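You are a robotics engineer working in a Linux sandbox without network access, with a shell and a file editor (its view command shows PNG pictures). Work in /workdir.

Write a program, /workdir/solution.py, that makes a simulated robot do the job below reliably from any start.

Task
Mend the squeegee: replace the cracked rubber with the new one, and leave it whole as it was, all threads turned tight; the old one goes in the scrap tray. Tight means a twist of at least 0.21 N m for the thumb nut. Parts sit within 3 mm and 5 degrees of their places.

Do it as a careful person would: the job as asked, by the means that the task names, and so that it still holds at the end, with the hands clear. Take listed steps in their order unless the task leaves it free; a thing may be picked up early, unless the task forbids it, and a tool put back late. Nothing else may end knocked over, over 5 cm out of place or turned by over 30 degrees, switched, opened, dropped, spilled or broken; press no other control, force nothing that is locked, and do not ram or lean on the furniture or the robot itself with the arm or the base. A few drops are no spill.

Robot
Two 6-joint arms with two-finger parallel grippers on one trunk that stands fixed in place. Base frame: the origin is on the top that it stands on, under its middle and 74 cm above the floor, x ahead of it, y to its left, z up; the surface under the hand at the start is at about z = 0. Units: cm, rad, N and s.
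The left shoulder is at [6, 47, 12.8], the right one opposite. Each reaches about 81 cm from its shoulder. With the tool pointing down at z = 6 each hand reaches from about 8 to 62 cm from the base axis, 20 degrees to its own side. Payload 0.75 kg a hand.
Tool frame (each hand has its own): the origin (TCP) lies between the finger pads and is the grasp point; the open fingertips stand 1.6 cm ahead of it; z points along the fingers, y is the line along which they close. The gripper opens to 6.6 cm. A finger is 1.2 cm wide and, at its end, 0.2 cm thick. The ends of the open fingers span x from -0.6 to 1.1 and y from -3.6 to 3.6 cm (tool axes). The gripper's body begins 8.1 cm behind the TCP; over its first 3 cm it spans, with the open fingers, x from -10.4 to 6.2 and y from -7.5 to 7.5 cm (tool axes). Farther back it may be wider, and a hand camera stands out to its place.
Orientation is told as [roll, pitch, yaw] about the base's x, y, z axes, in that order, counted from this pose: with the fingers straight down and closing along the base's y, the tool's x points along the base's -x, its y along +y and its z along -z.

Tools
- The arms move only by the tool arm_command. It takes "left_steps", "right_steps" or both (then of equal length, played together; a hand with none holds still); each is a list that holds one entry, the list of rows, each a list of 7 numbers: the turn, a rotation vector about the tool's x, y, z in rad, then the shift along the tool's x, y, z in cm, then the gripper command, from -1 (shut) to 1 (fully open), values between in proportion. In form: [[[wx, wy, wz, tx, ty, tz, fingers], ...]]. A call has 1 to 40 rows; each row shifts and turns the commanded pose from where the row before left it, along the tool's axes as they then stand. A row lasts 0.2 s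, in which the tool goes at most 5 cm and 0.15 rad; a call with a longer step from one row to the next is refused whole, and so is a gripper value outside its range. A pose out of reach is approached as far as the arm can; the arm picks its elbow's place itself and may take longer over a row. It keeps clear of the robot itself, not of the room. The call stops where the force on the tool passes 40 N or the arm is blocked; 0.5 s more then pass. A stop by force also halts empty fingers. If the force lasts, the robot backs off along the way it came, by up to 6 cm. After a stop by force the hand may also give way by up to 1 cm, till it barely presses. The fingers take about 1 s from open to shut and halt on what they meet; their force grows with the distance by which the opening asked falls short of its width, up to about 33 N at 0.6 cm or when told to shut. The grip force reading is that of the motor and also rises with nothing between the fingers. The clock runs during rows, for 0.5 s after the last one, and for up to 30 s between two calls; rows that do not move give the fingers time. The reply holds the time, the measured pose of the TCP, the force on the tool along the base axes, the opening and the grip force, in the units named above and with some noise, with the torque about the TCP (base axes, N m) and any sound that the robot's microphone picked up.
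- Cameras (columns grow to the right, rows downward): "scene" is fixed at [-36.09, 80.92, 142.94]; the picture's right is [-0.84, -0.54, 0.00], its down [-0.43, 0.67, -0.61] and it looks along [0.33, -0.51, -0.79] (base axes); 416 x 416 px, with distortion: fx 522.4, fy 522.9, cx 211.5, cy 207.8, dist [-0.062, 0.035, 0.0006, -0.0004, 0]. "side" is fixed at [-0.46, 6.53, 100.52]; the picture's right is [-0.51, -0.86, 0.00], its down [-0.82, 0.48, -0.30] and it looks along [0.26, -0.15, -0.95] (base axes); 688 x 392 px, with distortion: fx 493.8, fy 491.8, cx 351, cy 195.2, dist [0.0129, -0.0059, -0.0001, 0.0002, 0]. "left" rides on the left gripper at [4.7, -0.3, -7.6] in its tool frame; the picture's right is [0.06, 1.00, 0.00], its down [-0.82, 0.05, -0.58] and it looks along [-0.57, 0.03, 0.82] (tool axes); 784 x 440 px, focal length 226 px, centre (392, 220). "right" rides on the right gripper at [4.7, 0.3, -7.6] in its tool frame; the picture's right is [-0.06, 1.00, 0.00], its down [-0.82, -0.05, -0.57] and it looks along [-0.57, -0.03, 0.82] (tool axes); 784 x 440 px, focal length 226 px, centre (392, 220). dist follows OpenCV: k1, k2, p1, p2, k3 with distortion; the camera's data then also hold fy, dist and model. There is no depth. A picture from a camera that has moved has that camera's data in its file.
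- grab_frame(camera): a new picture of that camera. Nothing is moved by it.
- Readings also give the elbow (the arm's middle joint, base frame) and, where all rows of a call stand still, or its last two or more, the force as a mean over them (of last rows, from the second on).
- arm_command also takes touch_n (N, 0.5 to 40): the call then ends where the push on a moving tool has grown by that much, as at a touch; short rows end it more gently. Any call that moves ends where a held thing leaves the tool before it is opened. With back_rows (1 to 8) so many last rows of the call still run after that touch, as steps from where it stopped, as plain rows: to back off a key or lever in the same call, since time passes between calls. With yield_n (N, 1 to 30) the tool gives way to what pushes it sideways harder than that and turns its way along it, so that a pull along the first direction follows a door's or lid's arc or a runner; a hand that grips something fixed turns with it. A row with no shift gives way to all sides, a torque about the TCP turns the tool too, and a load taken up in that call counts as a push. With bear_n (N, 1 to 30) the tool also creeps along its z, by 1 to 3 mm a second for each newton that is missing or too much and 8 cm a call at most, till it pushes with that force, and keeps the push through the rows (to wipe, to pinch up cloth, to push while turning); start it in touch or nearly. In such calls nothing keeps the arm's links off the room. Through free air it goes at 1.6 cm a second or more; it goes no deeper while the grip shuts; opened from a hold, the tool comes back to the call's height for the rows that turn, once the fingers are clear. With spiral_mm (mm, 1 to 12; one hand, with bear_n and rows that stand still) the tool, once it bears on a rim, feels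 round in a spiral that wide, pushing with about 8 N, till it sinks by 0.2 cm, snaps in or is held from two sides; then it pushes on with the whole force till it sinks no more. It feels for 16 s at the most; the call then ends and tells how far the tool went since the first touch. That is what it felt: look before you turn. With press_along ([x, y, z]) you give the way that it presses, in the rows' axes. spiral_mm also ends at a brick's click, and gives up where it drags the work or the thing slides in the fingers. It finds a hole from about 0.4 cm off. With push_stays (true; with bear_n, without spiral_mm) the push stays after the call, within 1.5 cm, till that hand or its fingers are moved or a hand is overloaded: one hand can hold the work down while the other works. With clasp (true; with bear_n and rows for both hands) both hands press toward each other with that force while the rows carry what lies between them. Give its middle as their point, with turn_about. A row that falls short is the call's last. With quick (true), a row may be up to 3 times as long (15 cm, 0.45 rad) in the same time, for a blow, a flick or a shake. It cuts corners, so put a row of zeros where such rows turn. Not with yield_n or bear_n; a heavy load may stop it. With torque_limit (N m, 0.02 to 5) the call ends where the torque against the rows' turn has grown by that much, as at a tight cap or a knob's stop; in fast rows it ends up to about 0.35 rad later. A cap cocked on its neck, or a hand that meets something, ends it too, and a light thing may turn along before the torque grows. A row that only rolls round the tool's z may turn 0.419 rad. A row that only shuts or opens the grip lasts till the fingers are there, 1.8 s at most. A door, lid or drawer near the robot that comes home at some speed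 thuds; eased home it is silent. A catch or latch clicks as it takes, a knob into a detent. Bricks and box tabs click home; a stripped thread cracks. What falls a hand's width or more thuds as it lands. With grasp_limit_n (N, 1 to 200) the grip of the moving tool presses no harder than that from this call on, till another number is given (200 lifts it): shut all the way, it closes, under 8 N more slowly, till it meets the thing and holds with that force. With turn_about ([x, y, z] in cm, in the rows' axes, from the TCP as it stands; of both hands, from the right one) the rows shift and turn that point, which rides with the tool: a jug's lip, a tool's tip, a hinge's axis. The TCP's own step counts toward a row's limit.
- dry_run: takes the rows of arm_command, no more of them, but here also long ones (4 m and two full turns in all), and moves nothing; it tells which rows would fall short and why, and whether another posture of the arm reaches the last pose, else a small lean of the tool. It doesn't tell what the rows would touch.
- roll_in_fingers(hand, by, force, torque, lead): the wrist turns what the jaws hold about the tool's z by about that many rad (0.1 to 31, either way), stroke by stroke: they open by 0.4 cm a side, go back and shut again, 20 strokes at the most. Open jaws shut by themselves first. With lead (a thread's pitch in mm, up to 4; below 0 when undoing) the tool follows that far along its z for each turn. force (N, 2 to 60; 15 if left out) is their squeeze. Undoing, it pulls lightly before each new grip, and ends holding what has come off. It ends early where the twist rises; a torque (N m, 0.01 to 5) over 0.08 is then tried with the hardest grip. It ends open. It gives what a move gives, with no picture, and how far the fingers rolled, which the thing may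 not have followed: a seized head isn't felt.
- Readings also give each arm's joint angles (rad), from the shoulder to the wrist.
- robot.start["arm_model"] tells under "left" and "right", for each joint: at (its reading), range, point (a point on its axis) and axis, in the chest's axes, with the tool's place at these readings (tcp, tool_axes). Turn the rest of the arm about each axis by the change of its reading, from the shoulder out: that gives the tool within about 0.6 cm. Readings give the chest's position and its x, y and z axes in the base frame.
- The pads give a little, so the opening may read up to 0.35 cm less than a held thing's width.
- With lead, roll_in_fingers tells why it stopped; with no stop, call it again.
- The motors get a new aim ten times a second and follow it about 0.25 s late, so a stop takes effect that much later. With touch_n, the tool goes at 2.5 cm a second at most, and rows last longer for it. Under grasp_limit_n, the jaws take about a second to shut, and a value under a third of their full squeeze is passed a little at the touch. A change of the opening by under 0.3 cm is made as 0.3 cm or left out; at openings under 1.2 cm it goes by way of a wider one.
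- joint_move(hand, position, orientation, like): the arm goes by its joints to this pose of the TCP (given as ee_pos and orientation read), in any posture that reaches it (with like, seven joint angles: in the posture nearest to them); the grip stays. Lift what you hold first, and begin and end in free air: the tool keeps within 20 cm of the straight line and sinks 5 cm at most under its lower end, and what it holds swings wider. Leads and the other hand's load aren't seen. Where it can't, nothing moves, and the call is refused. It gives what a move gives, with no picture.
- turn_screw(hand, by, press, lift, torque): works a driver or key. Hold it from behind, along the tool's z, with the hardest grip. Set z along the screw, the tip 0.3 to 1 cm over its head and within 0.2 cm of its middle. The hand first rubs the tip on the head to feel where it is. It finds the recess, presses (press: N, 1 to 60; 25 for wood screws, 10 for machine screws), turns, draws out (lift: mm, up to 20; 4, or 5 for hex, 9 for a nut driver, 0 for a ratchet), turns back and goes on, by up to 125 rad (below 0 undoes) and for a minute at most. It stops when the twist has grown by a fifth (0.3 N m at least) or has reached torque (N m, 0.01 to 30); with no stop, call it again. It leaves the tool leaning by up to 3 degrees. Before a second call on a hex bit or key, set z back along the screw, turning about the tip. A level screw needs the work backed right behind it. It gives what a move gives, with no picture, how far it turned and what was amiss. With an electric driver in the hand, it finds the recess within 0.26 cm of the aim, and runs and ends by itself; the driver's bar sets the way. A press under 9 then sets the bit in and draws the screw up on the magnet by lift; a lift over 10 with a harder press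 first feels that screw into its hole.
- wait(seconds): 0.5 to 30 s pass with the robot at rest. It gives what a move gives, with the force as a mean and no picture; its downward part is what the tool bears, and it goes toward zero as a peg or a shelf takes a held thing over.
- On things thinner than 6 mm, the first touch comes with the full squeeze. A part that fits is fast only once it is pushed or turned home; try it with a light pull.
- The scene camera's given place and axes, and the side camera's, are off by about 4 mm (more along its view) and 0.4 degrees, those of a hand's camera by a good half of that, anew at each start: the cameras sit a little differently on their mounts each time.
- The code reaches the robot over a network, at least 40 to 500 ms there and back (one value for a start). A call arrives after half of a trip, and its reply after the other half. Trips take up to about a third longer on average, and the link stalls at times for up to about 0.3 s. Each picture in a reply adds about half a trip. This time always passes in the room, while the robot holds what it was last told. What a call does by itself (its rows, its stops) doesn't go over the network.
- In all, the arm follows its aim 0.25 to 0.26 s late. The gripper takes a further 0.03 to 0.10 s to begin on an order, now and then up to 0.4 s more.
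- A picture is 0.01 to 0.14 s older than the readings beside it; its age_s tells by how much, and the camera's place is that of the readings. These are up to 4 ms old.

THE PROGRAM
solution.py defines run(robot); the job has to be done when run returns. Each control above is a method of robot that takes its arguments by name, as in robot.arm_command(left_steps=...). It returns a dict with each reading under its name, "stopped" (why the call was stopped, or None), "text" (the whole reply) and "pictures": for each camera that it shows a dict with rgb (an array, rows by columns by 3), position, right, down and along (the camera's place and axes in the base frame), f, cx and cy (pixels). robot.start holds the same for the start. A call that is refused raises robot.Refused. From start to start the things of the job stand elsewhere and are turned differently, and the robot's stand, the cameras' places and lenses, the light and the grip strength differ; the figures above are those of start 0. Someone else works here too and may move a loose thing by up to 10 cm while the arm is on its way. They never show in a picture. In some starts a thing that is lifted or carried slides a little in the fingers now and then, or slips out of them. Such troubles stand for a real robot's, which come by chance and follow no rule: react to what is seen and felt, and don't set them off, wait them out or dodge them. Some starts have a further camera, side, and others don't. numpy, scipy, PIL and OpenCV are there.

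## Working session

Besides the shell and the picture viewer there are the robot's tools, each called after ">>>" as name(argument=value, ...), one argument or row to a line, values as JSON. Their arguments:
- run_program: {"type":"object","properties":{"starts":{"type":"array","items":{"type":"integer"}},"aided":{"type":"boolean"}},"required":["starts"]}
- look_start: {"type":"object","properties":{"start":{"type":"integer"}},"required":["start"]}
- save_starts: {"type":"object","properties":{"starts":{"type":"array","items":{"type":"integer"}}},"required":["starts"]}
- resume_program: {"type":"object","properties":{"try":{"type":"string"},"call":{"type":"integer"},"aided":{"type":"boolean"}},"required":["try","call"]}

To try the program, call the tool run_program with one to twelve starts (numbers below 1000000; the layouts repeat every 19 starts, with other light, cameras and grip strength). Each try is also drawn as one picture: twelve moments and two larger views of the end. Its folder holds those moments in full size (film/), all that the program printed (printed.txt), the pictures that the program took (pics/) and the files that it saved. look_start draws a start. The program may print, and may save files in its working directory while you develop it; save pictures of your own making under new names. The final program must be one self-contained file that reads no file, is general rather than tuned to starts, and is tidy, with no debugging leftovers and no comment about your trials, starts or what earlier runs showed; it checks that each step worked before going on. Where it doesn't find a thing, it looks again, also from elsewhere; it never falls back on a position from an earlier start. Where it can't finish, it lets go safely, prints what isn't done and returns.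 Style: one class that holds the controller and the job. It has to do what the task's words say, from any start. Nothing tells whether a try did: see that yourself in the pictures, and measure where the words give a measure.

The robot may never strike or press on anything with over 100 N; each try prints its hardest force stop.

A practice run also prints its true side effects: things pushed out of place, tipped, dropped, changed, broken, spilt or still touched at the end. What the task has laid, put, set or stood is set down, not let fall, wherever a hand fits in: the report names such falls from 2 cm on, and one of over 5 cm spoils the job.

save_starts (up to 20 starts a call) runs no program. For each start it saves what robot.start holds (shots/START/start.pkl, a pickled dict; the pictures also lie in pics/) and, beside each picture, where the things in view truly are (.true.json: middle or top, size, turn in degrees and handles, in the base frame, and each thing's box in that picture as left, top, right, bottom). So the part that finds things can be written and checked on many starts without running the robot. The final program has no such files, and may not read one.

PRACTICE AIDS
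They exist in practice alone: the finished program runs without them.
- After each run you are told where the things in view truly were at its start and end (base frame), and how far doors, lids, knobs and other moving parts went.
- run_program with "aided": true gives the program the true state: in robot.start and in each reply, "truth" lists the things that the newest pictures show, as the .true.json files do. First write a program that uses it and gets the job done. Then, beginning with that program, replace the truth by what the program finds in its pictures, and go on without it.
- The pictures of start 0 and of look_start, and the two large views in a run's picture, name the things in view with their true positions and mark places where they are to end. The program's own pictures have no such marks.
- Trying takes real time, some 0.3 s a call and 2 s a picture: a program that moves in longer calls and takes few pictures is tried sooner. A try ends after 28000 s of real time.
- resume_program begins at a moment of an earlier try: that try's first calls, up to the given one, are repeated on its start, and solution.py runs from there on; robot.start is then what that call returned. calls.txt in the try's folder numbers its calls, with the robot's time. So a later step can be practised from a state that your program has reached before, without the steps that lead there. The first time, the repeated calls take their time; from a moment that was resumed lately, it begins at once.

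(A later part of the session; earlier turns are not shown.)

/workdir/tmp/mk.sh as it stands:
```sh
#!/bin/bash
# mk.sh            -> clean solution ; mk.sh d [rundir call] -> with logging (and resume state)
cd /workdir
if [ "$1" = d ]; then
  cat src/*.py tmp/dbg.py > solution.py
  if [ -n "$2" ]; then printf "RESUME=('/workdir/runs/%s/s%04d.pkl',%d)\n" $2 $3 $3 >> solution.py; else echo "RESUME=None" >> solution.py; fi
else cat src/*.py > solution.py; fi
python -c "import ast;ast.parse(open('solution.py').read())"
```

>>> run_program(
  starts=[164,165,166,167,168,169,170,171,172,173,174,175],
  aided=false,
)

```text
start 164: the program ran to its end; ended at 1411 s after 790 calls; force stops 0; side effects: none; picture: runs/053_start164/film.png
truly, at the start (base frame, cm): squeegee handle middle [35.6, -19.6, 2.2], turned -125.0 degrees; new rubber middle [22.5, -41.4, 0.5], turned -58.0 degrees; clamp strip middle [32.9, -17.8, 2.2], turned -125.0 degrees; thumb nut middle [35.8, -13.7, 3.3], turned -125.0 degrees; thumb nut middle [30.1, -21.9, 3.3], turned -125.0 degrees; cracked rubber middle [31.8, -17.0, 1.4], turned -125.0 degrees; scrap top [29.3, 21.7, 0.4], turned -102.0 degrees; scrap tray middle [29.3, 21.7, 1.3], turned -102.0 degrees; squeegee leaflet middle [61.6, -18.9, 13.3], turned -82.0 degrees
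truly, at the end (base frame, cm): squeegee handle middle [34.8, -19.5, 2.2], turned -131.0 degrees; new rubber middle [31.3, -16.6, 1.3], turned -131.0 degrees; clamp strip middle [32.4, -17.4, 2.2], turned -131.0 degrees; thumb nut middle [35.6, -13.6, 3.3], turned -144.0 degrees; thumb nut middle [29.1, -21.2, 3.3], turned -105.0 degrees; cracked rubber middle [29.3, 21.5, 0.9], turned -102.0 degrees; scrap top [29.3, 21.6, 0.4], turned -102.0 degrees; scrap tray middle [29.3, 21.6, 1.3], turned -102.0 degrees
Trouble: the right arm was stopped (stopped in row 7 (right hand): the held thing left the tool; the commanded pose is now the measured one).
Trouble: the right arm was stopped (stopped in row 12 (right hand): the held thing left the tool; the commanded pose is now the measured one).
The squeegee is mended.

start 165: the program ran to its end; ended at 949 s after 590 calls; force stops 0; side effects: none; picture: runs/053_start165/film.png
truly, at the start (base frame, cm): squeegee handle middle [21.4, -16.3, 2.2], turned -99.0 degrees; new rubber middle [26.6, -36.1, 0.5], turned -142.0 degrees; clamp strip middle [18.1, -15.8, 2.2], turned -99.0 degrees; thumb nut middle [18.9, -10.9, 3.3], turned -99.0 degrees; thumb nut middle [17.4, -20.8, 3.3], turned -99.0 degrees; cracked rubber middle [16.8, -15.6, 1.4], turned -99.0 degrees; scrap top [22.6, 8.9, 0.4], turned -106.0 degrees; squeegee leaflet middle [54.7, -23.7, 13.3], turned -101.0 degrees; lid middle [62.0, 74.0, 8.1], turned -80.0 degrees; empty brown ink tub middle [62.0, 74.0, 4.1], turned -80.0 degrees
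truly, at the end (base frame, cm): squeegee handle middle [22.2, -17.0, 2.2], turned -105.0 degrees; new rubber middle [17.7, -15.9, 1.3], turned -105.0 degrees; clamp strip middle [19.1, -16.1, 2.2], turned -105.0 degrees; thumb nut middle [20.3, -11.3, 3.3], turned -100.0 degrees; thumb nut middle [17.8, -21.0, 3.3], turned -41.0 degrees; cracked rubber middle [22.7, 8.8, 0.9], turned -106.0 degrees; scrap top [22.6, 8.9, 0.4], turned -106.0 degrees; squeegee leaflet middle [54.7, -23.7, 13.3], turned -101.0 degrees; lid middle [62.0, 74.0, 8.1], turned -80.0 degrees; scrap tray middle [22.6, 8.9, 1.3], turned -106.0 degrees
The squeegee is mended.

start 166: the program ran to its end; ended at 1048 s after 697 calls; force stops 0; side effects: none; picture: runs/053_start166/film.png
truly, at the start (base frame, cm): squeegee handle middle [16.1, 5.0, 2.2], turned -68.0 degrees; new rubber middle [29.3, -34.0, 0.5], turned 52.0 degrees; clamp strip middle [13.1, 3.8, 2.2], turned -68.0 degrees; thumb nut middle [11.2, 8.5, 3.3], turned -68.0 degrees; thumb nut middle [15.0, -0.8, 3.3], turned -68.0 degrees; cracked rubber middle [11.8, 3.3, 1.4], turned -68.0 degrees; scrap top [32.6, 30.3, 0.4], turned -101.0 degrees; scrap tray middle [32.6, 30.3, 1.3], turned -101.0 degrees; squeegee leaflet middle [52.9, -7.1, 13.3], turned -80.0 degrees
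truly, at the end (base frame, cm): squeegee handle middle [14.1, 5.0, 2.2], turned -96.0 degrees; new rubber middle [9.5, 5.6, 1.3], turned -96.0 degrees; clamp strip middle [10.9, 5.4, 2.2], turned -96.0 degrees; thumb nut middle [11.4, 10.3, 3.3], turned -139.0 degrees; thumb nut middle [10.3, 0.4, 3.3], turned -134.0 degrees; cracked rubber middle [32.4, 30.1, 0.9], turned -102.0 degrees; scrap top [32.6, 30.3, 0.4], turned -101.0 degrees; scrap tray middle [32.6, 30.3, 1.3], turned -101.0 degrees
Trouble: the first thumb nut doesn't show where it should be.
The squeegee is mended.

start 167: the program ran to its end; ended at 1140 s after 659 calls; force stops 0; side effects: none; picture: runs/053_start167/film.png
truly, at the start (base frame, cm): squeegee handle middle [26.4, 7.5, 2.2], turned -144.0 degrees; new rubber middle [26.3, -18.3, 0.5], turned 127.0 degrees; clamp strip middle [24.6, 10.1, 2.2], turned -144.0 degrees; thumb nut middle [28.6, 13.0, 3.3], turned -144.0 degrees; thumb nut middle [20.5, 7.2, 3.3], turned -144.0 degrees; cracked rubber middle [23.7, 11.2, 1.4], turned -144.0 degrees; scrap top [24.1, 34.2, 0.4], turned -106.0 degrees; squeegee leaflet middle [52.9, -5.9, 13.3], turned -92.0 degrees; scrap tray middle [24.1, 34.2, 1.3], turned -106.0 degrees
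truly, at the end (base frame, cm): squeegee handle middle [26.3, 7.2, 2.2], turned -153.0 degrees; new rubber middle [24.2, 11.3, 1.3], turned -153.0 degrees; clamp strip middle [24.8, 10.1, 2.2], turned -153.0 degrees; thumb nut middle [29.3, 12.4, 3.3], turned -128.0 degrees; thumb nut middle [20.4, 7.8, 3.3], turned -176.0 degrees; cracked rubber middle [23.8, 34.0, 0.9], turned -105.0 degrees; scrap top [24.1, 34.2, 0.4], turned -106.0 degrees; scrap tray middle [24.1, 34.2, 1.3], turned -106.0 degrees
The squeegee is mended.

start 168: the program ran to its end; ended at 967 s after 578 calls; force stops 0; side effects: none; picture: runs/053_start168/film.png
truly, at the start (base frame, cm): squeegee handle middle [33.8, 2.5, 2.2], turned -78.0 degrees; new rubber middle [54.6, -17.1, 0.5], turned -123.0 degrees; clamp strip middle [30.6, 1.9, 2.2], turned -78.0 degrees; thumb nut middle [29.6, 6.8, 3.3], turned -78.0 degrees; thumb nut middle [31.6, -3.0, 3.3], turned -78.0 degrees; cracked rubber middle [29.2, 1.6, 1.4], turned -78.0 degrees; scrap top [28.5, 26.5, 0.4], turned -87.0 degrees; scrap tray middle [28.5, 26.5, 1.3], turned -87.0 degrees; squeegee leaflet middle [57.5, 16.2, 13.3], turned -86.0 degrees
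truly, at the end (base frame, cm): squeegee handle middle [33.9, 2.5, 2.2], turned -83.0 degrees; new rubber middle [29.4, 2.0, 1.3], turned -83.0 degrees; clamp strip middle [30.7, 2.2, 2.2], turned -83.0 degrees; thumb nut middle [30.1, 7.1, 3.3], turned -78.0 degrees; thumb nut middle [31.3, -2.8, 3.3], turned -52.0 degrees; cracked rubber middle [28.4, 26.4, 0.9], turned -87.0 degrees; scrap top [28.5, 26.5, 0.4], turned -87.0 degrees; scrap tray middle [28.5, 26.5, 1.3], turned -87.0 degrees; squeegee leaflet middle [57.5, 16.2, 13.3], turned -86.0 degrees
The squeegee is mended.

start 169: the program ran to its end; ended at 1018 s after 650 calls; force stops 0; side effects: none; picture: runs/053_start169/film.png
truly, at the start (base frame, cm): squeegee handle middle [21.3, -9.9, 2.2], turned -134.0 degrees; new rubber middle [23.6, -33.5, 0.5], turned -102.0 degrees; clamp strip middle [19.0, -7.6, 2.2], turned -134.0 degrees; thumb nut middle [22.4, -4.1, 3.3], turned -134.0 degrees; thumb nut middle [15.5, -11.2, 3.3], turned -134.0 degrees; cracked rubber middle [18.0, -6.7, 1.4], turned -134.0 degrees; scrap top [23.1, 16.0, 0.4], turned -106.0 degrees; lid middle [52.0, 79.0, 8.1], turned -80.0 degrees; empty brown ink tub middle [52.0, 79.0, 4.1], turned -80.0 degrees; scrap tray middle [23.1, 16.0, 1.3], turned -106.0 degrees; squeegee leaflet middle [45.5, -4.8, 13.3], turned -89.0 degrees
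truly, at the end (base frame, cm): squeegee handle middle [21.6, -9.3, 2.2], turned -143.0 degrees; new rubber middle [18.8, -5.5, 1.3], turned -143.0 degrees; clamp strip middle [19.6, -6.8, 2.2], turned -143.0 degrees; thumb nut middle [23.6, -3.7, 3.3], turned -87.0 degrees; thumb nut middle [15.6, -9.7, 3.3], turned 155.0 degrees; cracked rubber middle [23.1, 16.0, 0.9], turned -106.0 degrees; scrap top [23.1, 16.0, 0.4], turned -106.0 degrees; scrap tray middle [23.1, 16.0, 1.3], turned -106.0 degrees
Trouble: the right arm was stopped (stopped in row 6 (right hand): the held thing left the tool; the commanded pose is now the measured one).
The squeegee is mended.

start 170: the program ran to its end; ended at 1075 s after 665 calls; force stops 0; side effects: none; picture: runs/053_start170/film.png
truly, at the start (base frame, cm): squeegee handle middle [18.6, -12.0, 2.2], turned -26.0 degrees; new rubber middle [37.5, -37.1, 0.5], turned -75.0 degrees; clamp strip middle [17.2, -14.9, 2.2], turned -26.0 degrees; thumb nut middle [12.7, -12.7, 3.3], turned -26.0 degrees; thumb nut middle [21.7, -17.1, 3.3], turned -26.0 degrees; cracked rubber middle [16.6, -16.2, 1.4], turned -26.0 degrees; scrap top [8.2, 21.4, 0.4], turned -79.0 degrees; lid middle [52.0, 79.0, 8.1], turned -80.0 degrees; empty brown ink tub middle [52.0, 79.0, 4.1], turned -80.0 degrees
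truly, at the end (base frame, cm): squeegee handle middle [19.6, -11.0, 2.2], turned -30.0 degrees; new rubber middle [17.4, -15.0, 1.3], turned -30.0 degrees; clamp strip middle [18.0, -13.8, 2.2], turned -31.0 degrees; thumb nut middle [13.6, -11.3, 3.3], turned -15.0 degrees; thumb nut middle [22.3, -16.3, 3.3], turned -78.0 degrees; cracked rubber middle [8.1, 21.1, 0.9], turned -80.0 degrees; scrap top [7.9, 21.2, 0.4], turned -79.0 degrees; scrap tray middle [7.9, 21.2, 1.3], turned -79.0 degrees; lid middle [52.0, 79.0, 8.1], turned -80.0 degrees
Trouble: the new rubber doesn't show where it should be.
Trouble: the new rubber has been moved.
The squeegee is mended.

start 171: the program ran to its end; ended at 1062 s after 690 calls; force stops 0; side effects: none; picture: runs/053_start171/film.png
truly, at the start (base frame, cm): squeegee handle middle [28.7, -7.7, 2.2], turned -112.0 degrees; new rubber middle [24.8, -29.3, 0.5], turned -131.0 degrees; clamp strip middle [25.7, -6.5, 2.2], turned -112.0 degrees; thumb nut middle [27.5, -1.8, 3.3], turned -112.0 degrees; thumb nut middle [23.8, -11.1, 3.3], turned -112.0 degrees; cracked rubber middle [24.4, -5.9, 1.4], turned -112.0 degrees; scrap top [32.6, 21.9, 0.4], turned -79.0 degrees; squeegee leaflet middle [54.8, -5.0, 13.3], turned -85.0 degrees; scrap tray middle [32.6, 21.9, 1.3], turned -79.0 degrees
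truly, at the end (base frame, cm): squeegee handle middle [27.9, -8.7, 2.2], turned -112.0 degrees; new rubber middle [23.7, -6.9, 1.3], turned -113.0 degrees; clamp strip middle [24.8, -7.4, 2.2], turned -113.0 degrees; thumb nut middle [26.8, -2.8, 3.3], turned -166.0 degrees; thumb nut middle [23.0, -12.1, 3.3], turned -126.0 degrees; cracked rubber middle [32.6, 22.1, 0.9], turned -80.0 degrees; scrap top [32.8, 22.1, 0.4], turned -79.0 degrees; scrap tray middle [32.8, 22.1, 1.3], turned -79.0 degrees
Trouble: the left arm was stopped (stopped in row 10 (left hand): the held thing left the tool; the commanded pose is now the measured one).
Trouble: the cracked rubber doesn't lie where it was put.
The squeegee is mended.

start 172: the program ran to its end; ended at 955 s after 615 calls; force stops 0; side effects: none; picture: runs/053_start172/film.png
truly, at the start (base frame, cm): squeegee handle middle [25.0, 4.3, 2.2], turned -81.0 degrees; new rubber middle [34.4, -32.1, 0.5], turned 105.0 degrees; clamp strip middle [21.8, 3.8, 2.2], turned -81.0 degrees; thumb nut middle [21.0, 8.8, 3.3], turned -81.0 degrees; thumb nut middle [22.5, -1.1, 3.3], turned -81.0 degrees; cracked rubber middle [20.4, 3.6, 1.4], turned -81.0 degrees; scrap top [28.9, 31.5, 0.4], turned -96.0 degrees; scrap tray middle [28.9, 31.5, 1.3], turned -96.0 degrees; squeegee leaflet middle [58.5, 7.9, 13.3], turned -78.0 degrees
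truly, at the end (base frame, cm): squeegee handle middle [25.0, 3.7, 2.2], turned -88.0 degrees; new rubber middle [20.4, 3.5, 1.3], turned -88.0 degrees; clamp strip middle [21.8, 3.5, 2.2], turned -88.0 degrees; thumb nut middle [21.6, 8.5, 3.3], turned -120.0 degrees; thumb nut middle [22.0, -1.5, 3.3], turned -123.0 degrees; cracked rubber middle [28.9, 31.5, 0.9], turned -95.0 degrees; scrap top [28.9, 31.5, 0.4], turned -96.0 degrees; scrap tray middle [28.9, 31.5, 1.3], turned -96.0 degrees
Trouble: the left arm was stopped (stopped in row 9 (left hand): the held thing left the tool; the commanded pose is now the measured one).
Trouble: the new rubber doesn't show where it should be.
Trouble: the new rubber has been moved.
The squeegee is mended.

start 173: the program ran to its end; ended at 1056 s after 677 calls; force stops 0; side effects: none; picture: runs/053_start173/film.png
truly, at the start (base frame, cm): squeegee handle middle [37.0, 1.9, 2.2], turned -8.0 degrees; new rubber middle [27.0, -29.7, 0.5], turned -25.0 degrees; clamp strip middle [36.6, -1.3, 2.2], turned -8.0 degrees; thumb nut middle [31.6, -0.6, 3.3], turned -8.0 degrees; thumb nut middle [41.5, -2.0, 3.3], turned -8.0 degrees; cracked rubber middle [36.4, -2.7, 1.4], turned -8.0 degrees; scrap top [43.6, 22.4, 0.4], turned -90.0 degrees; scrap tray middle [43.6, 22.4, 1.3], turned -90.0 degrees; squeegee leaflet middle [62.9, -2.3, 13.3], turned -96.0 degrees
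truly, at the end (base frame, cm): squeegee handle middle [39.4, 2.3, 2.2], turned -30.0 degrees; new rubber middle [37.0, -1.6, 1.3], turned -30.0 degrees; clamp strip middle [37.7, -0.5, 2.2], turned -30.0 degrees; thumb nut middle [33.4, 2.0, 3.3], turned -16.0 degrees; thumb nut middle [42.1, -3.0, 3.3], turned -146.0 degrees; cracked rubber middle [43.4, 22.0, 0.9], turned 90.0 degrees; scrap top [43.5, 22.4, 0.4], turned -90.0 degrees; scrap tray middle [43.5, 22.4, 1.3], turned -90.0 degrees
Trouble: the right arm fell short of its aim.
Trouble: the right arm was stopped (stopped in row 10 (right hand): the held thing left the tool; the commanded pose is now the measured one).
The squeegee is mended.

start 174: the program ran to its end; ended at 1116 s after 668 calls; force stops 0; side effects: none; picture: runs/053_start174/film.png
truly, at the start (base frame, cm): squeegee handle middle [11.9, -18.2, 2.2], turned -83.0 degrees; new rubber middle [30.6, -6.8, 0.5], turned -164.0 degrees; clamp strip middle [8.7, -18.5, 2.2], turned -83.0 degrees; thumb nut middle [8.1, -13.6, 3.3], turned -83.0 degrees; thumb nut middle [9.2, -23.5, 3.3], turned -83.0 degrees; cracked rubber middle [7.3, -18.7, 1.4], turned -83.0 degrees; scrap top [15.4, 17.4, 0.4], turned -81.0 degrees; lid middle [57.0, 79.0, 8.1], turned -80.0 degrees; empty brown ink tub middle [57.0, 79.0, 4.1], turned -80.0 degrees; scrap tray middle [15.4, 17.4, 1.3], turned -81.0 degrees
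truly, at the end (base frame, cm): squeegee handle middle [12.8, -16.9, 2.2], turned -86.0 degrees; new rubber middle [8.3, -17.2, 1.3], turned -86.0 degrees; clamp strip middle [9.7, -17.1, 2.2], turned 94.0 degrees; thumb nut middle [9.2, -12.1, 3.3], turned -34.0 degrees; thumb nut middle [9.9, -22.1, 3.3], turned -57.0 degrees; cracked rubber middle [15.5, 17.6, 0.9], turned 99.0 degrees; scrap top [15.4, 17.5, 0.4], turned -81.0 degrees; scrap tray middle [15.4, 17.5, 1.3], turned -81.0 degrees; lid middle [57.0, 79.0, 8.1], turned -80.0 degrees
Trouble: the right arm was stopped (stopped in row 7 (right hand): the held thing left the tool; the commanded pose is now the measured one).
Trouble: the clamp strip doesn't lie where it was put.
The squeegee is mended.

start 175: the program ran to its end; ended at 1241 s after 655 calls; force stops 0; side effects: none; picture: runs/053_start175/film.png
truly, at the start (base frame, cm): squeegee handle middle [35.1, 3.7, 2.2], turned -55.0 degrees; new rubber middle [26.5, -24.7, 0.5], turned 129.0 degrees; clamp strip middle [32.5, 1.9, 2.2], turned -55.0 degrees; thumb nut middle [29.6, 5.9, 3.3], turned -55.0 degrees; thumb nut middle [35.4, -2.2, 3.3], turned -55.0 degrees; cracked rubber middle [31.3, 1.0, 1.4], turned -55.0 degrees; scrap top [32.0, 29.3, 0.4], turned -110.0 degrees; scrap tray middle [32.0, 29.3, 1.3], turned -110.0 degrees; squeegee leaflet middle [56.8, 8.8, 13.3], turned -89.0 degrees
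truly, at the end (base frame, cm): squeegee handle middle [36.2, 3.6, 2.2], turned -60.0 degrees; new rubber middle [32.3, 1.4, 1.3], turned -60.0 degrees; clamp strip middle [33.5, 1.9, 2.2], turned -61.0 degrees; thumb nut middle [30.9, 6.3, 3.3], turned -87.0 degrees; thumb nut middle [35.9, -2.4, 3.3], turned -10.0 degrees; cracked rubber middle [31.8, 29.0, 0.9], turned -110.0 degrees; scrap top [32.1, 29.3, 0.4], turned -110.0 degrees; scrap tray middle [32.1, 29.3, 1.3], turned -110.0 degrees
Trouble: the right arm was stopped (stopped in row 10 (right hand): the held thing left the tool; the commanded pose is now the measured one).
The squeegee is mended.
```

View /workdir/runs/053_start174/film.png

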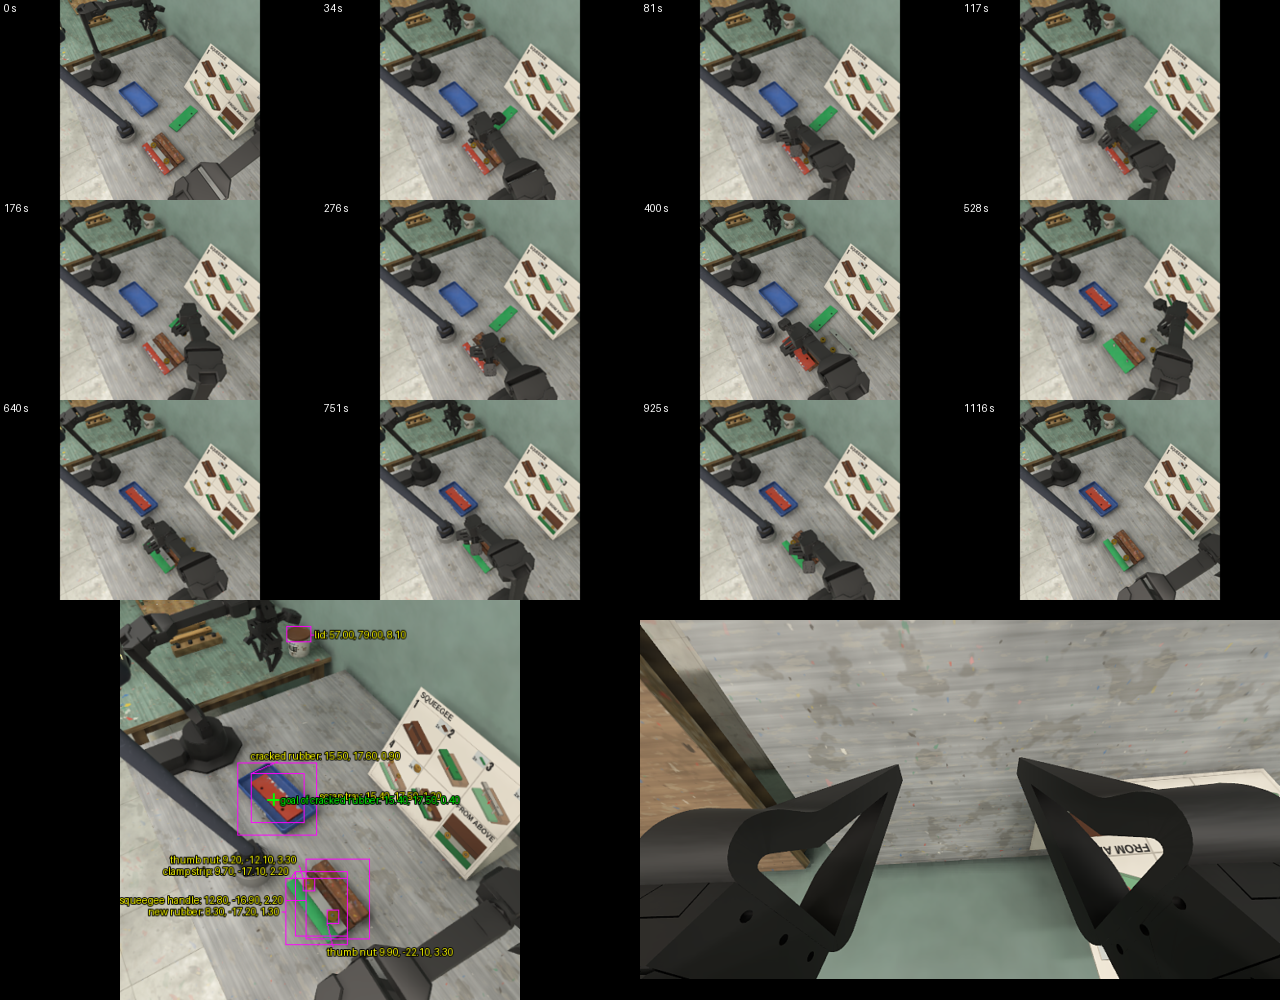

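```bash
cd /workdir && cat tmp/tq.py && cat tmp/hturn.py && ls runs/053_start174 && head -c 1500 runs/053_start174/calls.txt && grep -n "left the tool" -B3 -A25 runs/053_start174/calls.txt | cut -c1-200 | head -60
```

```text
import re,sys,glob
for d in sorted(glob.glob(f'runs/{sys.argv[1]}_start*')):
    L=open(d+'/log.txt').read().split('\n'); out=[]; drags={'l':[],'r':[]}; cur=None
    for l in L:
        m=re.match(r'#\d+ t=\S+ (\w) (\d+) (.*)pos.*q6 (\S+) F (\[.*?\]) Tz (\S+)',l)
        if l.startswith('== nip_up'): cur=[]
        elif m:
            if cur is not None: cur.append((float(m[6]),m[1]))
            elif "'torque_limit': 0.15" in m[3] and 'STOP' not in l: drags[m[1]].append(float(m[6]))
        elif l.startswith('   ->') and cur is not None:
            h=cur[-1][1]; dr=sum(drags[h])/max(len(drags[h]),1)
            out.append(f"{h}{len(cur)-1}:{max(c[0] for c in cur):.2f}-{dr:.2f}{'' if 'True' in l else 'X'}"); cur=None
    print(d[-3:],*out)
import re,glob,sys
for f in sorted(glob.glob(f'/workdir/runs/{sys.argv[1]}_*/log.txt')):
    last=None; ev=[]; out=[]
    for l in open(f):
        if l.startswith('== ') and l.split()[1] in('unscrew','screw_down','nip_up','deliver','take_off','find'): ev.append(l.split()[1][:5])
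        if 'torque_limit' in l: 
            F=re.search(r'F \[.*?, .*?, (.*?)\]',l)[1]
            ev.append(('STOP' if 'STOP' in l else 'roll')+f'(Fz{F})')
        m=re.match(r'\s+handle None \[(.*)\]',l)
        if m:
            y=float(m[1].split(',')[5])
            if last is not None:
                d=(y-last+180)%360-180
                if abs(d)>2.5: out.append(f'{d:+.0f}:'+'/'.join(ev[-2:]))
            last=y; ev=ev[-1:] if False else []
    print(f.split('/')[-2][-3:],' '.join(out))
calls.txt
film
film.png
pics
printed.txt
solution.py
1 2.2 s arm_command
2 4.5 s arm_command
3 4.7 s grab_frame
4 4.9 s grab_frame
5 5.8 s grab_frame
6 6.0 s grab_frame
7 7.9 s arm_command
8 11.6 s arm_command
9 11.7 s grab_frame
10 12.2 s grab_frame
11 12.4 s grab_frame
12 14.6 s arm_command
13 18.3 s arm_command
14 24.2 s arm_command
15 24.3 s grab_frame
16 24.8 s grab_frame
17 25.0 s grab_frame
18 29.0 s arm_command
19 33.8 s arm_command
20 33.9 s grab_frame
21 36.2 s arm_command
22 40.0 s arm_command
23 40.1 s grab_frame
24 42.6 s arm_command
25 44.3 s arm_command
26 44.5 s grab_frame
27 46.7 s arm_command
28 46.9 s grab_frame
29 48.7 s arm_command
30 50.0 s arm_command
31 52.2 s arm_command
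32 53.3 s arm_command
33 54.7 s arm_command
34 55.8 s arm_command
35 55.9 s grab_frame
36 57.8 s arm_command
37 59.4 s arm_command
38 61.1 s arm_command
39 62.5 s arm_command
40 63.8 s arm_command
41 68.1 s arm_command
42 69.1 s arm_command
43 70.6 s arm_command
44 74.1 s arm_command
45 74.2 s grab_frame
46 75.9 s arm_command
47 77.1 s arm_command
48 80.6 s arm_command
49 81.6 s arm_command
50 83.1 s arm_command
51 86.5 s arm_command
52 86.7 s grab_frame
53 88.5 s arm_command
54 90.2 s arm_command
55 91.6 s arm_command
56 92.9 s arm_command
57 97.1 s arm_command
58 98.2 s arm_command
59 99.7 s arm_command
60 103.2 s arm_command
61 103.3 s grab_frame
62 105.1 s arm_command
63 106.6 s arm_command
64 107.9 s arm_command
65 111.3 s arm_command
66 112.4 s arm_command
67 113.9 s arm_command
68 117.3 s arm_command
69 117.5 s grab_frame
70 119.
```

```bash
cd /workdir && cat tmp/dbg.py && cat tmp/lg.sh && tmp/mk.sh d && grep -l "doesn't lie where it was put" runs/*/printed.txt
```

```text
import pickle, time, traceback
np.set_printoptions(precision=3, suppress=True, linewidth=200)
def log(*a):
    with open('log.txt', 'a') as f: print(*a, file=f)
def draw(view,fit,S=2):
    im=cv2.resize(np.clip(view.rgb,0,255).astype(np.uint8)[...,::-1],None,fx=S,fy=S,interpolation=cv2.INTER_CUBIC)
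    m=cv2.resize(view.clear,None,fx=S,fy=S)<.5
    im[m]=im[m]*np.array([1,.7,.7])
    e=getattr(fit,'edges',None)
    if e is not None:
        for i,p in enumerate(e.pixel):
            cv2.circle(im,(int((p[0]+.5)*S*16-8),int((p[1]+.5)*S*16-8)),20,(255,255,0) if e.met[i] else (255,0,255),-1,cv2.LINE_AA,4)
    return im
class Spy:
    def __init__(s, robot, n=0):
        s.robot=robot; s.start=robot.start; s.Refused=robot.Refused; s.n=n; s.last=robot.start; s.pic=None; s.truth=None
    def __getattr__(s, name):
        f=getattr(s.robot,name)
        def call(**k):
            s.n+=1
            r=f(**k)
            if name=='grab_frame':
                s.pic=r['pictures'][k['camera']]; s.truth=r.get('truth'); log(f'#{s.n} grab',k['camera']); return r
            if name=='dry_run': return r
            s.last=r
            h='left' if ('left_steps' in k or k.get('hand')=='left') else 'right'
            o={a:b for a,b in k.items() if not a.endswith('_steps')}
            extra=[l for l in r['text'].split('\n') if not l.startswith(('time','left','right','chest'))]
            log(f'#{s.n} t={r["time"]} {h[0]}',len(k[h+'_steps'][0]) if h+'_steps' in k else name,o or '','pos',r[h+'_ee_pos'],'q6',r[h+'_joint angles'][6],'F',r[h+'_contact_force'],'Tz',r[h+'_ft_torque'][2],'gap',r[h+'_finger_gap'],r[h+'_gripper_force'],'STOP' if r['stopped'] else '',r['stopped'] or '',extra or '')
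            return r
        return call
def short(P):
    return np.r_[P[:3,3],np.degrees(Rotation.from_matrix(P[:3,:3]).as_euler('xyz'))].round(2).tolist()
def tally(fit,n):
    e=fit.edges; own=e.owner==n
    return '+'.join(f'{e.met[own&(e.lengthwise==w)].sum()}/{(own&(e.lengthwise==w)).sum()}' for w in (True,False))
def state_of(s):
    d={k:v for k,v in vars(s).items() if k!='robot'}
    d['bodies']={n:Record(**{**vars(b),'shape':b.shape and ('form',b.shape.tipped)}) for n,b in s.bodies.items()}
    return pickle.dumps(d)
def restore_state(cls,data,robot=None):
    s=cls.__new__(cls); vars(s).update(pickle.loads(data)); s.robot=robot
    vars(s).setdefault('fallen',set()); vars(s).setdefault('board',None); vars(s).setdefault('vain_looks',0); vars(s).setdefault('failed_grips',[]); vars(s).setdefault('unchecked',['handle','tray'])
    for a in s.arms.values(): vars(a).setdefault('knows',set(SHAPES))
    for n,b in s.bodies.items():
        vars(b).setdefault('rest',b.pose)
        if b.shape: tip=b.shape[1] if isinstance(b.shape,tuple) else 90*(int(b.shape)-1)
        if b.shape and n=='strip' and tip==90: b.shape=ON_EDGE
        elif b.shape and tip: b.shape=toppled(SHAPES[n],tip)
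        elif b.shape: b.shape=rubber(SHAPES[n].paint,min(s.arms[b.parent].gap+.05,5.5)) if n in ('old','new') and b.parent in HANDS else SHAPES[n]
    return s
class Debug(Mender):
    def view_from(s,arm):
        v=super().view_from(arm)
        pic=dict(s.robot.pic); pic['rgb']=cv2.imencode('.png',pic['rgb'],[cv2.IMWRITE_PNG_COMPRESSION,1])[1]
        pickle.dump((arm.name,pic,state_of(s)),open(f'v{s.robot.n:04d}.pkl','wb'))
        for t in s.robot.truth or []:
            if 'leaflet' not in t['name'] and 'centre' in t: log('      TRUE',t['name'],t.get('centre'),t.get('yaw'),t.get('tilt'),t.get('foot_top_z'))
        return v
    def match(s,arm,view,root,guess=None):
        fit=super().match(arm,view,root,guess)
        if fit is None: log('   fit',root,'NONE'); return fit
        if guess is not None and guess[0].tipped and agreement(fit,root)<.7: return fit
        log('   fit',root,f'guess{guess[0].tipped:.0f}' if guess is not None else '',{n:tally(fit,n) for n in fit.parts},'tool',fit.steps[:6].round(2))
        return fit
    def accept(s,arm,fit):
        super().accept(arm,fit)
        for n in fit.parts:
            if (fit.edges.owner==n).any():
                b=s.bodies[n]
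                log('      ',n+(f'~{b.shape.tipped:.0f}' if b.shape.tipped else ''),b.parent,short(b.pose),*(['on handle',short(inverse(s.where('handle'))@s.where(n))] if b.parent==arm.name and 'handle' in fit.parts else []))
    def move(s,arm,pose,*a,**k):
        super().move(arm,pose,*a,**k)
        m=untwist(inverse(pose)@s.where(arm.name))
        log('     to',pose[:3,3].round(2),'miss',(m[:3]*10).round(1),'mm',(m[3:]*1e3).round(0))
def _traced(name):
    f=getattr(Mender,name)
    def g(s,*a,**k):
        words=[getattr(x,'name',x) if not isinstance(x,(np.ndarray,list)) and not callable(x) else '..' for x in a]
        log(f'== {name}',*words,f'@{s.robot.n}')
        if name in ('find','turn_over','unscrew','take_off','deliver','screw_down','recover','inspect'): open(f's{s.robot.n:04d}.pkl','wb').write(state_of(s))
        try: r=f(s,*a,**k)
        except Trouble as e:
            if not getattr(e,'told',0): log('!! TROUBLE in',name,e); e.told=1
            raise
        if name in ('free_spot','tipping_spot'): log('   ->',short(r))
        if name=='plan': log('   ->',r[0].arm.name,round(heading(r[0].tool),2),'cost',round(r[0].start,1),round(r[0].end,1),r[1])
        if name in ('sinks','stroke_range','sight','comes_off','nip_up'): log('   ->',[getattr(x,'name',x) for x in r] if isinstance(r,tuple) else r)
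        return r
    setattr(Debug,name,g)
for _n in ('push_clear','inspect','turn_over','tipping_spot','lose','find','unscrew','take_off','deliver','screw_down','recover','plan','free_spot','approach','set_down','peek','slip_on','stroke_range','sight','comes_off','nip_up','sinks'): _traced(_n)
def run(robot):
    if RESUME: restore_state(Debug,open(RESUME[0],'rb').read(),Spy(robot,RESUME[1])).run()
    else: Debug(Spy(robot)).run()
#!/bin/bash
# lg.sh run from to [pattern to drop]
awk -v a=$2 -v b=$3 '/^#[0-9]+ /{n=substr($1,2)+0} n>=a && n<=b' /workdir/runs/$1/log.txt | grep -vE "${4:-TRUE}" | cut -c1-210
runs/034_start120/printed.txt
runs/037_start142/printed.txt
runs/039_start136/printed.txt
runs/041_start133/printed.txt
runs/044_start132/printed.txt
runs/047_start200/printed.txt
runs/048_start205/printed.txt
runs/050_start202/printed.txt
runs/051_start203/printed.txt
runs/053_start171/printed.txt
runs/053_start174/printed.txt
```

>>> run_program(
  starts=[171,174,166],
  aided=false,
)

```text
start 171: the program ran to its end; ended at 960 s after 628 calls; force stops 0; side effects: none; picture: runs/054_start171/film.png
truly, at the start (base frame, cm): squeegee handle middle [28.7, -7.7, 2.2], turned -112.0 degrees; new rubber middle [24.8, -29.3, 0.5], turned -131.0 degrees; clamp strip middle [25.7, -6.5, 2.2], turned -112.0 degrees; thumb nut middle [27.5, -1.8, 3.3], turned -112.0 degrees; thumb nut middle [23.8, -11.1, 3.3], turned -112.0 degrees; cracked rubber middle [24.4, -5.9, 1.4], turned -112.0 degrees; scrap top [32.6, 21.9, 0.4], turned -79.0 degrees; squeegee leaflet middle [54.8, -5.0, 13.3], turned -85.0 degrees; scrap tray middle [32.6, 21.9, 1.3], turned -79.0 degrees
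truly, at the end (base frame, cm): squeegee handle middle [28.4, -7.6, 2.2], turned -118.0 degrees; new rubber middle [24.4, -5.4, 1.3], turned -118.0 degrees; clamp strip middle [25.6, -6.0, 2.2], turned -118.0 degrees; thumb nut middle [27.9, -1.7, 3.3], turned 11.0 degrees; thumb nut middle [23.2, -10.5, 3.3], turned -140.0 degrees; cracked rubber middle [32.7, 21.9, 0.9], turned -80.0 degrees; scrap top [32.6, 21.8, 0.4], turned -79.0 degrees; scrap tray middle [32.6, 21.8, 1.3], turned -79.0 degrees
Trouble: the right arm was stopped (stopped in row 7 (right hand): the held thing left the tool; the commanded pose is now the measured one).
The squeegee is mended.

start 174: the program ran to its end; ended at 1002 s after 600 calls; force stops 0; side effects: none; picture: runs/054_start174/film.png
truly, at the start (base frame, cm): squeegee handle middle [11.9, -18.2, 2.2], turned -83.0 degrees; new rubber middle [30.6, -6.8, 0.5], turned -164.0 degrees; clamp strip middle [8.7, -18.5, 2.2], turned -83.0 degrees; thumb nut middle [8.1, -13.6, 3.3], turned -83.0 degrees; thumb nut middle [9.2, -23.5, 3.3], turned -83.0 degrees; cracked rubber middle [7.3, -18.7, 1.4], turned -83.0 degrees; scrap top [15.4, 17.4, 0.4], turned -81.0 degrees; lid middle [57.0, 79.0, 8.1], turned -80.0 degrees; empty brown ink tub middle [57.0, 79.0, 4.1], turned -80.0 degrees; scrap tray middle [15.4, 17.4, 1.3], turned -81.0 degrees
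truly, at the end (base frame, cm): squeegee handle middle [12.3, -18.0, 2.2], turned -87.0 degrees; new rubber middle [7.8, -18.2, 1.3], turned -87.0 degrees; clamp strip middle [9.2, -18.2, 2.2], turned -87.0 degrees; thumb nut middle [8.9, -13.2, 3.3], turned -61.0 degrees; thumb nut middle [9.3, -23.2, 3.3], turned -55.0 degrees; cracked rubber middle [15.6, 17.3, 0.9], turned -81.0 degrees; scrap top [15.4, 17.4, 0.4], turned -81.0 degrees; scrap tray middle [15.4, 17.4, 1.3], turned -81.0 degrees; lid middle [57.0, 79.0, 8.1], turned -80.0 degrees
Trouble: the right arm was stopped (stopped in row 7 (right hand): the held thing left the tool; the commanded pose is now the measured one).
The squeegee is mended.

start 166: the program ran to its end; ended at 969 s after 631 calls; force stops 0; side effects: none; picture: runs/054_start166/film.png
truly, at the start (base frame, cm): squeegee handle middle [16.1, 5.0, 2.2], turned -68.0 degrees; new rubber middle [29.3, -34.0, 0.5], turned 52.0 degrees; clamp strip middle [13.1, 3.8, 2.2], turned -68.0 degrees; thumb nut middle [11.2, 8.5, 3.3], turned -68.0 degrees; thumb nut middle [15.0, -0.8, 3.3], turned -68.0 degrees; cracked rubber middle [11.8, 3.3, 1.4], turned -68.0 degrees; scrap top [32.6, 30.3, 0.4], turned -101.0 degrees; scrap tray middle [32.6, 30.3, 1.3], turned -101.0 degrees; squeegee leaflet middle [52.9, -7.1, 13.3], turned -80.0 degrees
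truly, at the end (base frame, cm): squeegee handle middle [16.8, 5.5, 2.2], turned -78.0 degrees; new rubber middle [12.2, 4.5, 1.3], turned -78.0 degrees; clamp strip middle [13.7, 4.9, 2.2], turned -78.0 degrees; thumb nut middle [12.6, 9.7, 3.3], turned -117.0 degrees; thumb nut middle [14.6, -0.1, 3.3], turned -138.0 degrees; cracked rubber middle [32.4, 30.3, 0.9], turned -100.0 degrees; scrap top [32.6, 30.3, 0.4], turned -101.0 degrees; scrap tray middle [32.6, 30.3, 1.3], turned -101.0 degrees
Trouble: the first thumb nut doesn't show where it should be.
Trouble: the first thumb nut has been moved.
The squeegee is mended.
```

```bash
cd /workdir && ls runs/053_start171/pics | head -8; ls runs/053_start171/pics | wc -l; ls runs/053_start171/pics | grep -E "left.png|scene.png" | tr '\n' ' '; echo; ls runs/053_start174/pics | grep -E "scene.png" | tr '\n' ' '; echo; for r in 034_start120 037_start142 039_start136 041_start133 044_start132; do echo $r; grep -B1 "doesn't lie" runs/$r/printed.txt | cut -c1-120; ls runs/$r/log.txt; done
```

```text
000_left.json
000_left.png
000_right.json
000_right.png
000_scene.json
000_scene.png
000_side.json
000_side.png
338
000_left.png 000_scene.png 004_scene.png 006_scene.png 011_left.png 012_scene.png 020_scene.png 134_scene.png 225_scene.png 251_scene.png 266_left.png 269_left.png 271_left.png 274_left.png 275_left.png 282_left.png 285_left.png 289_left.png 292_left.png 295_left.png 296_scene.png 300_left.png 308_left.png 312_left.png 315_left.png 317_left.png 320_left.png 321_left.png 324_left.png 325_left.png 327_left.png 334_left.png 743_left.png 744_left.png 
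000_scene.png 003_scene.png 005_scene.png 011_scene.png 019_scene.png 114_scene.png 209_scene.png 236_scene.png 260_scene.png 372_scene.png 
034_start120
Trouble: the clamp strip doesn't lie where it was put.
runs/034_start120/log.txt
037_start142
Trouble: the cracked rubber isn't where it was.
Trouble: the cracked rubber doesn't lie where it was put.
runs/037_start142/log.txt
039_start136
Trouble: the clamp strip doesn't lie where it was put.
runs/039_start136/log.txt
041_start133
Trouble: the cracked rubber doesn't lie where it was put.
runs/041_start133/log.txt
044_start132
Trouble: the clamp strip doesn't lie where it was put.
runs/044_start132/log.txt
```

```bash
cd /workdir && cat > tmp/sheet.py <<'E'
import sys,glob,cv2,numpy as np
run,a,b=sys.argv[1],int(sys.argv[2]),int(sys.argv[3])
fs=[f for f in sorted(glob.glob(f'runs/{run}/pics/*.png')) if a<=int(f.split('/')[-1].split('_')[0])<=b and ('left' in f or 'right' in f)]
ims=[]
for f in fs[:16]:
    im=cv2.resize(cv2.imread(f),(392,220),interpolation=cv2.INTER_AREA); cv2.putText(im,f.split('/')[-1],(4,16),0,.55,(0,255,255),2); ims.append(im)
while len(ims)%4: ims.append(ims[0]*0)
cv2.imwrite('tmp/m1.png',np.vstack([np.hstack(ims[i:i+4]) for i in range(0,len(ims),4)]))
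E
python tmp/sheet.py 053_start171 289 334; grep -B14 "doesn't lie where" runs/037_start142/log.txt | cut -c1-200 | head -40; grep -h "held thing left" runs/0{37,46,54}_*/log.txt | sed 's/.*gap/gap/' | cut -c1-40 | tr '\n' ';'
```

```text
#240 t=418.1 r 10  pos [12.45, -11.21, 8.74] q6 -0.194 F [-1.1, -3.5, -2.6] Tz 0.0 gap 4.62 32.4   
     to [ 11.91 -10.89   8.7 ] miss [ 1.1 -0.8 -2.2] mm [13. -5. -0.]
#241 grab right
   fit right  {'old': '27/53+39/59'} tool [ 0.  0.  0. -0.  0. -0.]
       old~26 right [0.03, -0.24, 1.45, -176.72, 0.41, 0.47]
#242 t=420.9 r 9  pos [12.23, -11.41, 2.58] q6 -0.309 F [-0.8, -1.6, -2.2] Tz -0.04 gap 4.62 32.1   
     to [ 11.84 -10.99   2.66] miss [ 1.4 -0.1 -1.3] mm [ 6. -2.  0.]
#243 t=423.0 r 7  pos [12.27, -11.23, 1.68] q6 -0.309 F [-0.2, 0.6, 12.6] Tz -0.17 gap 4.6 31.3   
     to [ 11.84 -10.99   1.36] miss [-0.4 -0.5 -5.3] mm [ 4. -3.  6.]
#244 t=424.0 r 2  pos [12.34, -11.23, 1.69] q6 -0.309 F [-1.2, -3.8, -4.8] Tz -0.01 gap 4.62 31.0   
#245 t=426.2 r 3  pos [12.15, -11.2, 1.74] q6 -0.305 F [-0.4, 1.0, 0.5] Tz -0.05 gap 6.42 0.0   
#246 t=428.7 r 9  pos [12.44, -11.17, 8.8] q6 -0.232 F [0.0, -2.4, -0.4] Tz 0.02 gap 6.42 0.0   
     to [ 11.8  -10.92   8.7 ] miss [ 0.3 -1.9 -3. ] mm [  8. -11.   2.]
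== lose old @246
!! TROUBLE in set_down the cracked rubber doesn't lie where it was put
gap 0.0 25.6 STOP stopped in row 6 (left;!! TROUBLE in peek the left arm was stop;gap 0.0 25.5 STOP stopped in row 8 (left;!! TROUBLE in peek the left arm was stop;gap 0.0 16.3 STOP stopped in row 8 (righ;!! TROUBLE in deliver the right arm was ;gap 0.0 22.8 STOP stopped in row 7 (righ;!! TROUBLE in deliver the right arm was ;gap 0.0 25.4 STOP stopped in row 14 (lef;!! TROUBLE in peek the left arm was stop;gap 0.0 25.8 STOP stopped in row 7 (righ;!! TROUBLE in deliver the right arm was ;gap 0.0 25.2 STOP stopped in row 11 (lef;!! TROUBLE in deliver the left arm was s;gap 0.0 26.3 STOP stopped in row 7 (left;!! TROUBLE in deliver the left arm was s;gap 0.0 22.2 STOP stopped in row 10 (rig;!! TROUBLE in peek the right arm was sto;gap 0.0 21.9 STOP stopped in row 15 (rig;!! TROUBLE in peek the right arm was sto;gap 0.0 24.9 STOP stopped in row 10 (rig;!! TROUBLE in deliver the right arm was ;gap 0.0 26.0 STOP stopped in row 8 (left;!! TROUBLE in deliver the left arm was s;gap 0.0 25.2 STOP stopped in row 9 (righ;!! TROUBLE in deliver the right arm was ;gap 0.0 22.7 STOP stopped in row 6 (left;!! TROUBLE in set_down the left arm was ;gap 0.0 23.6 STOP stopped in row 7 (righ;!! TROUBLE in deliver the right arm was ;gap 0.0 26.0 STOP stopped in row 7 (left;!! TROUBLE in set_down the left arm was ;gap 0.0 22.8 STOP stopped in row 10 (lef;!! TROUBLE in peek the left arm was stop;gap 0.0 25.0 STOP stopped in row 7 (left;!! TROUBLE in deliver the left arm was s;gap 0.0 25.7 STOP stopped in row 7 (righ;!! TROUBLE in set_down the right arm was;gap 0.0 25.9 STOP stopped in row 7 (righ;!! TROUBLE in comes_off the right arm wa;
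```

View /workdir/tmp/m1.png

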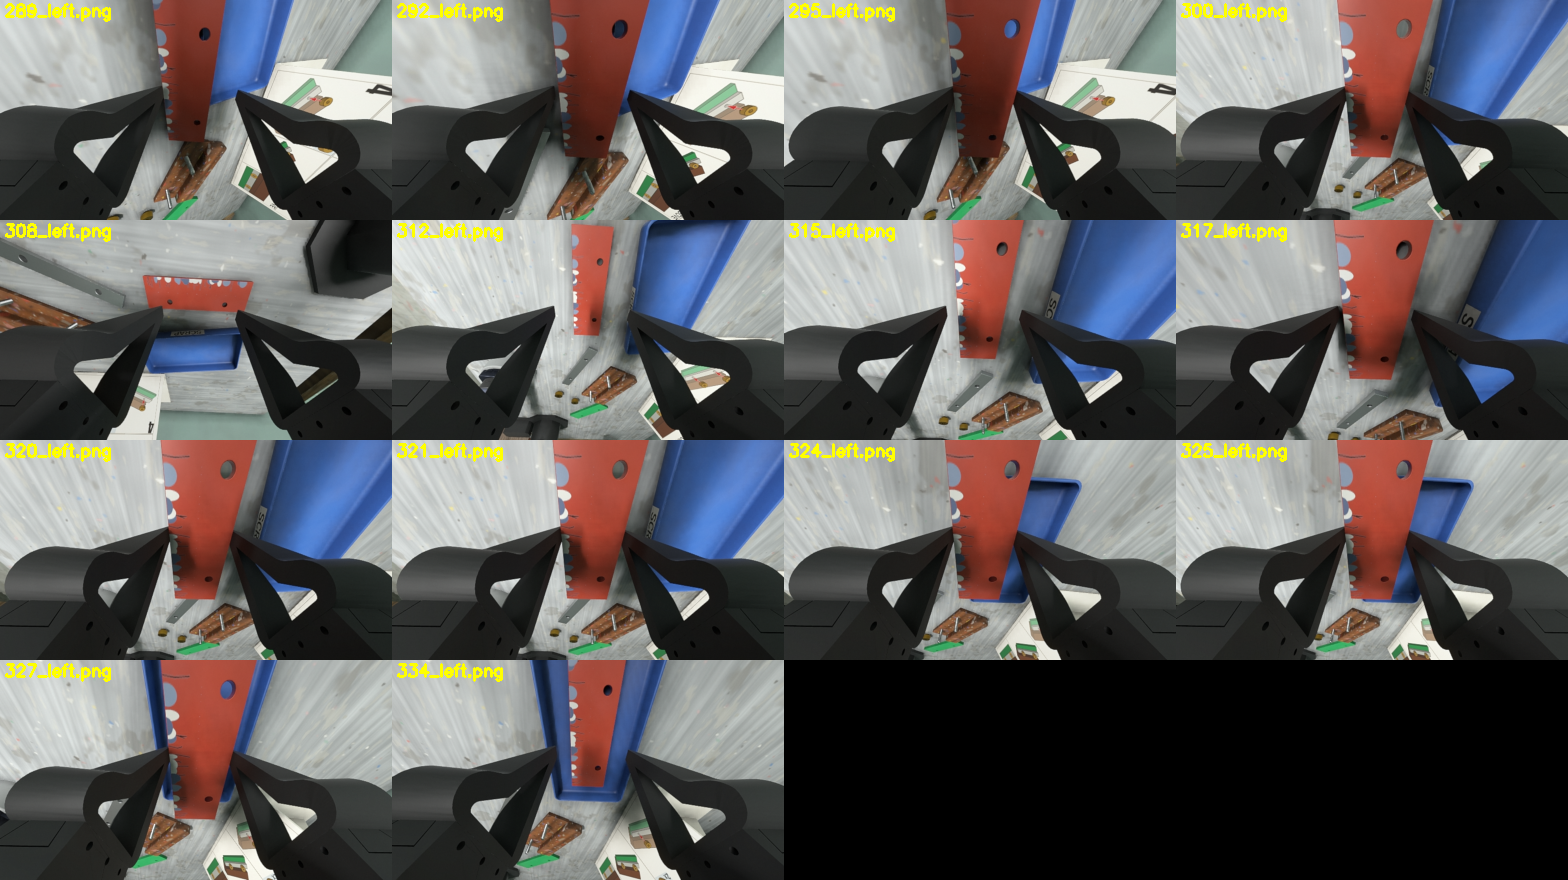

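```bash
cd /workdir && python tmp/sheet.py 053_start174 350 400
```

```text
(no output)
```

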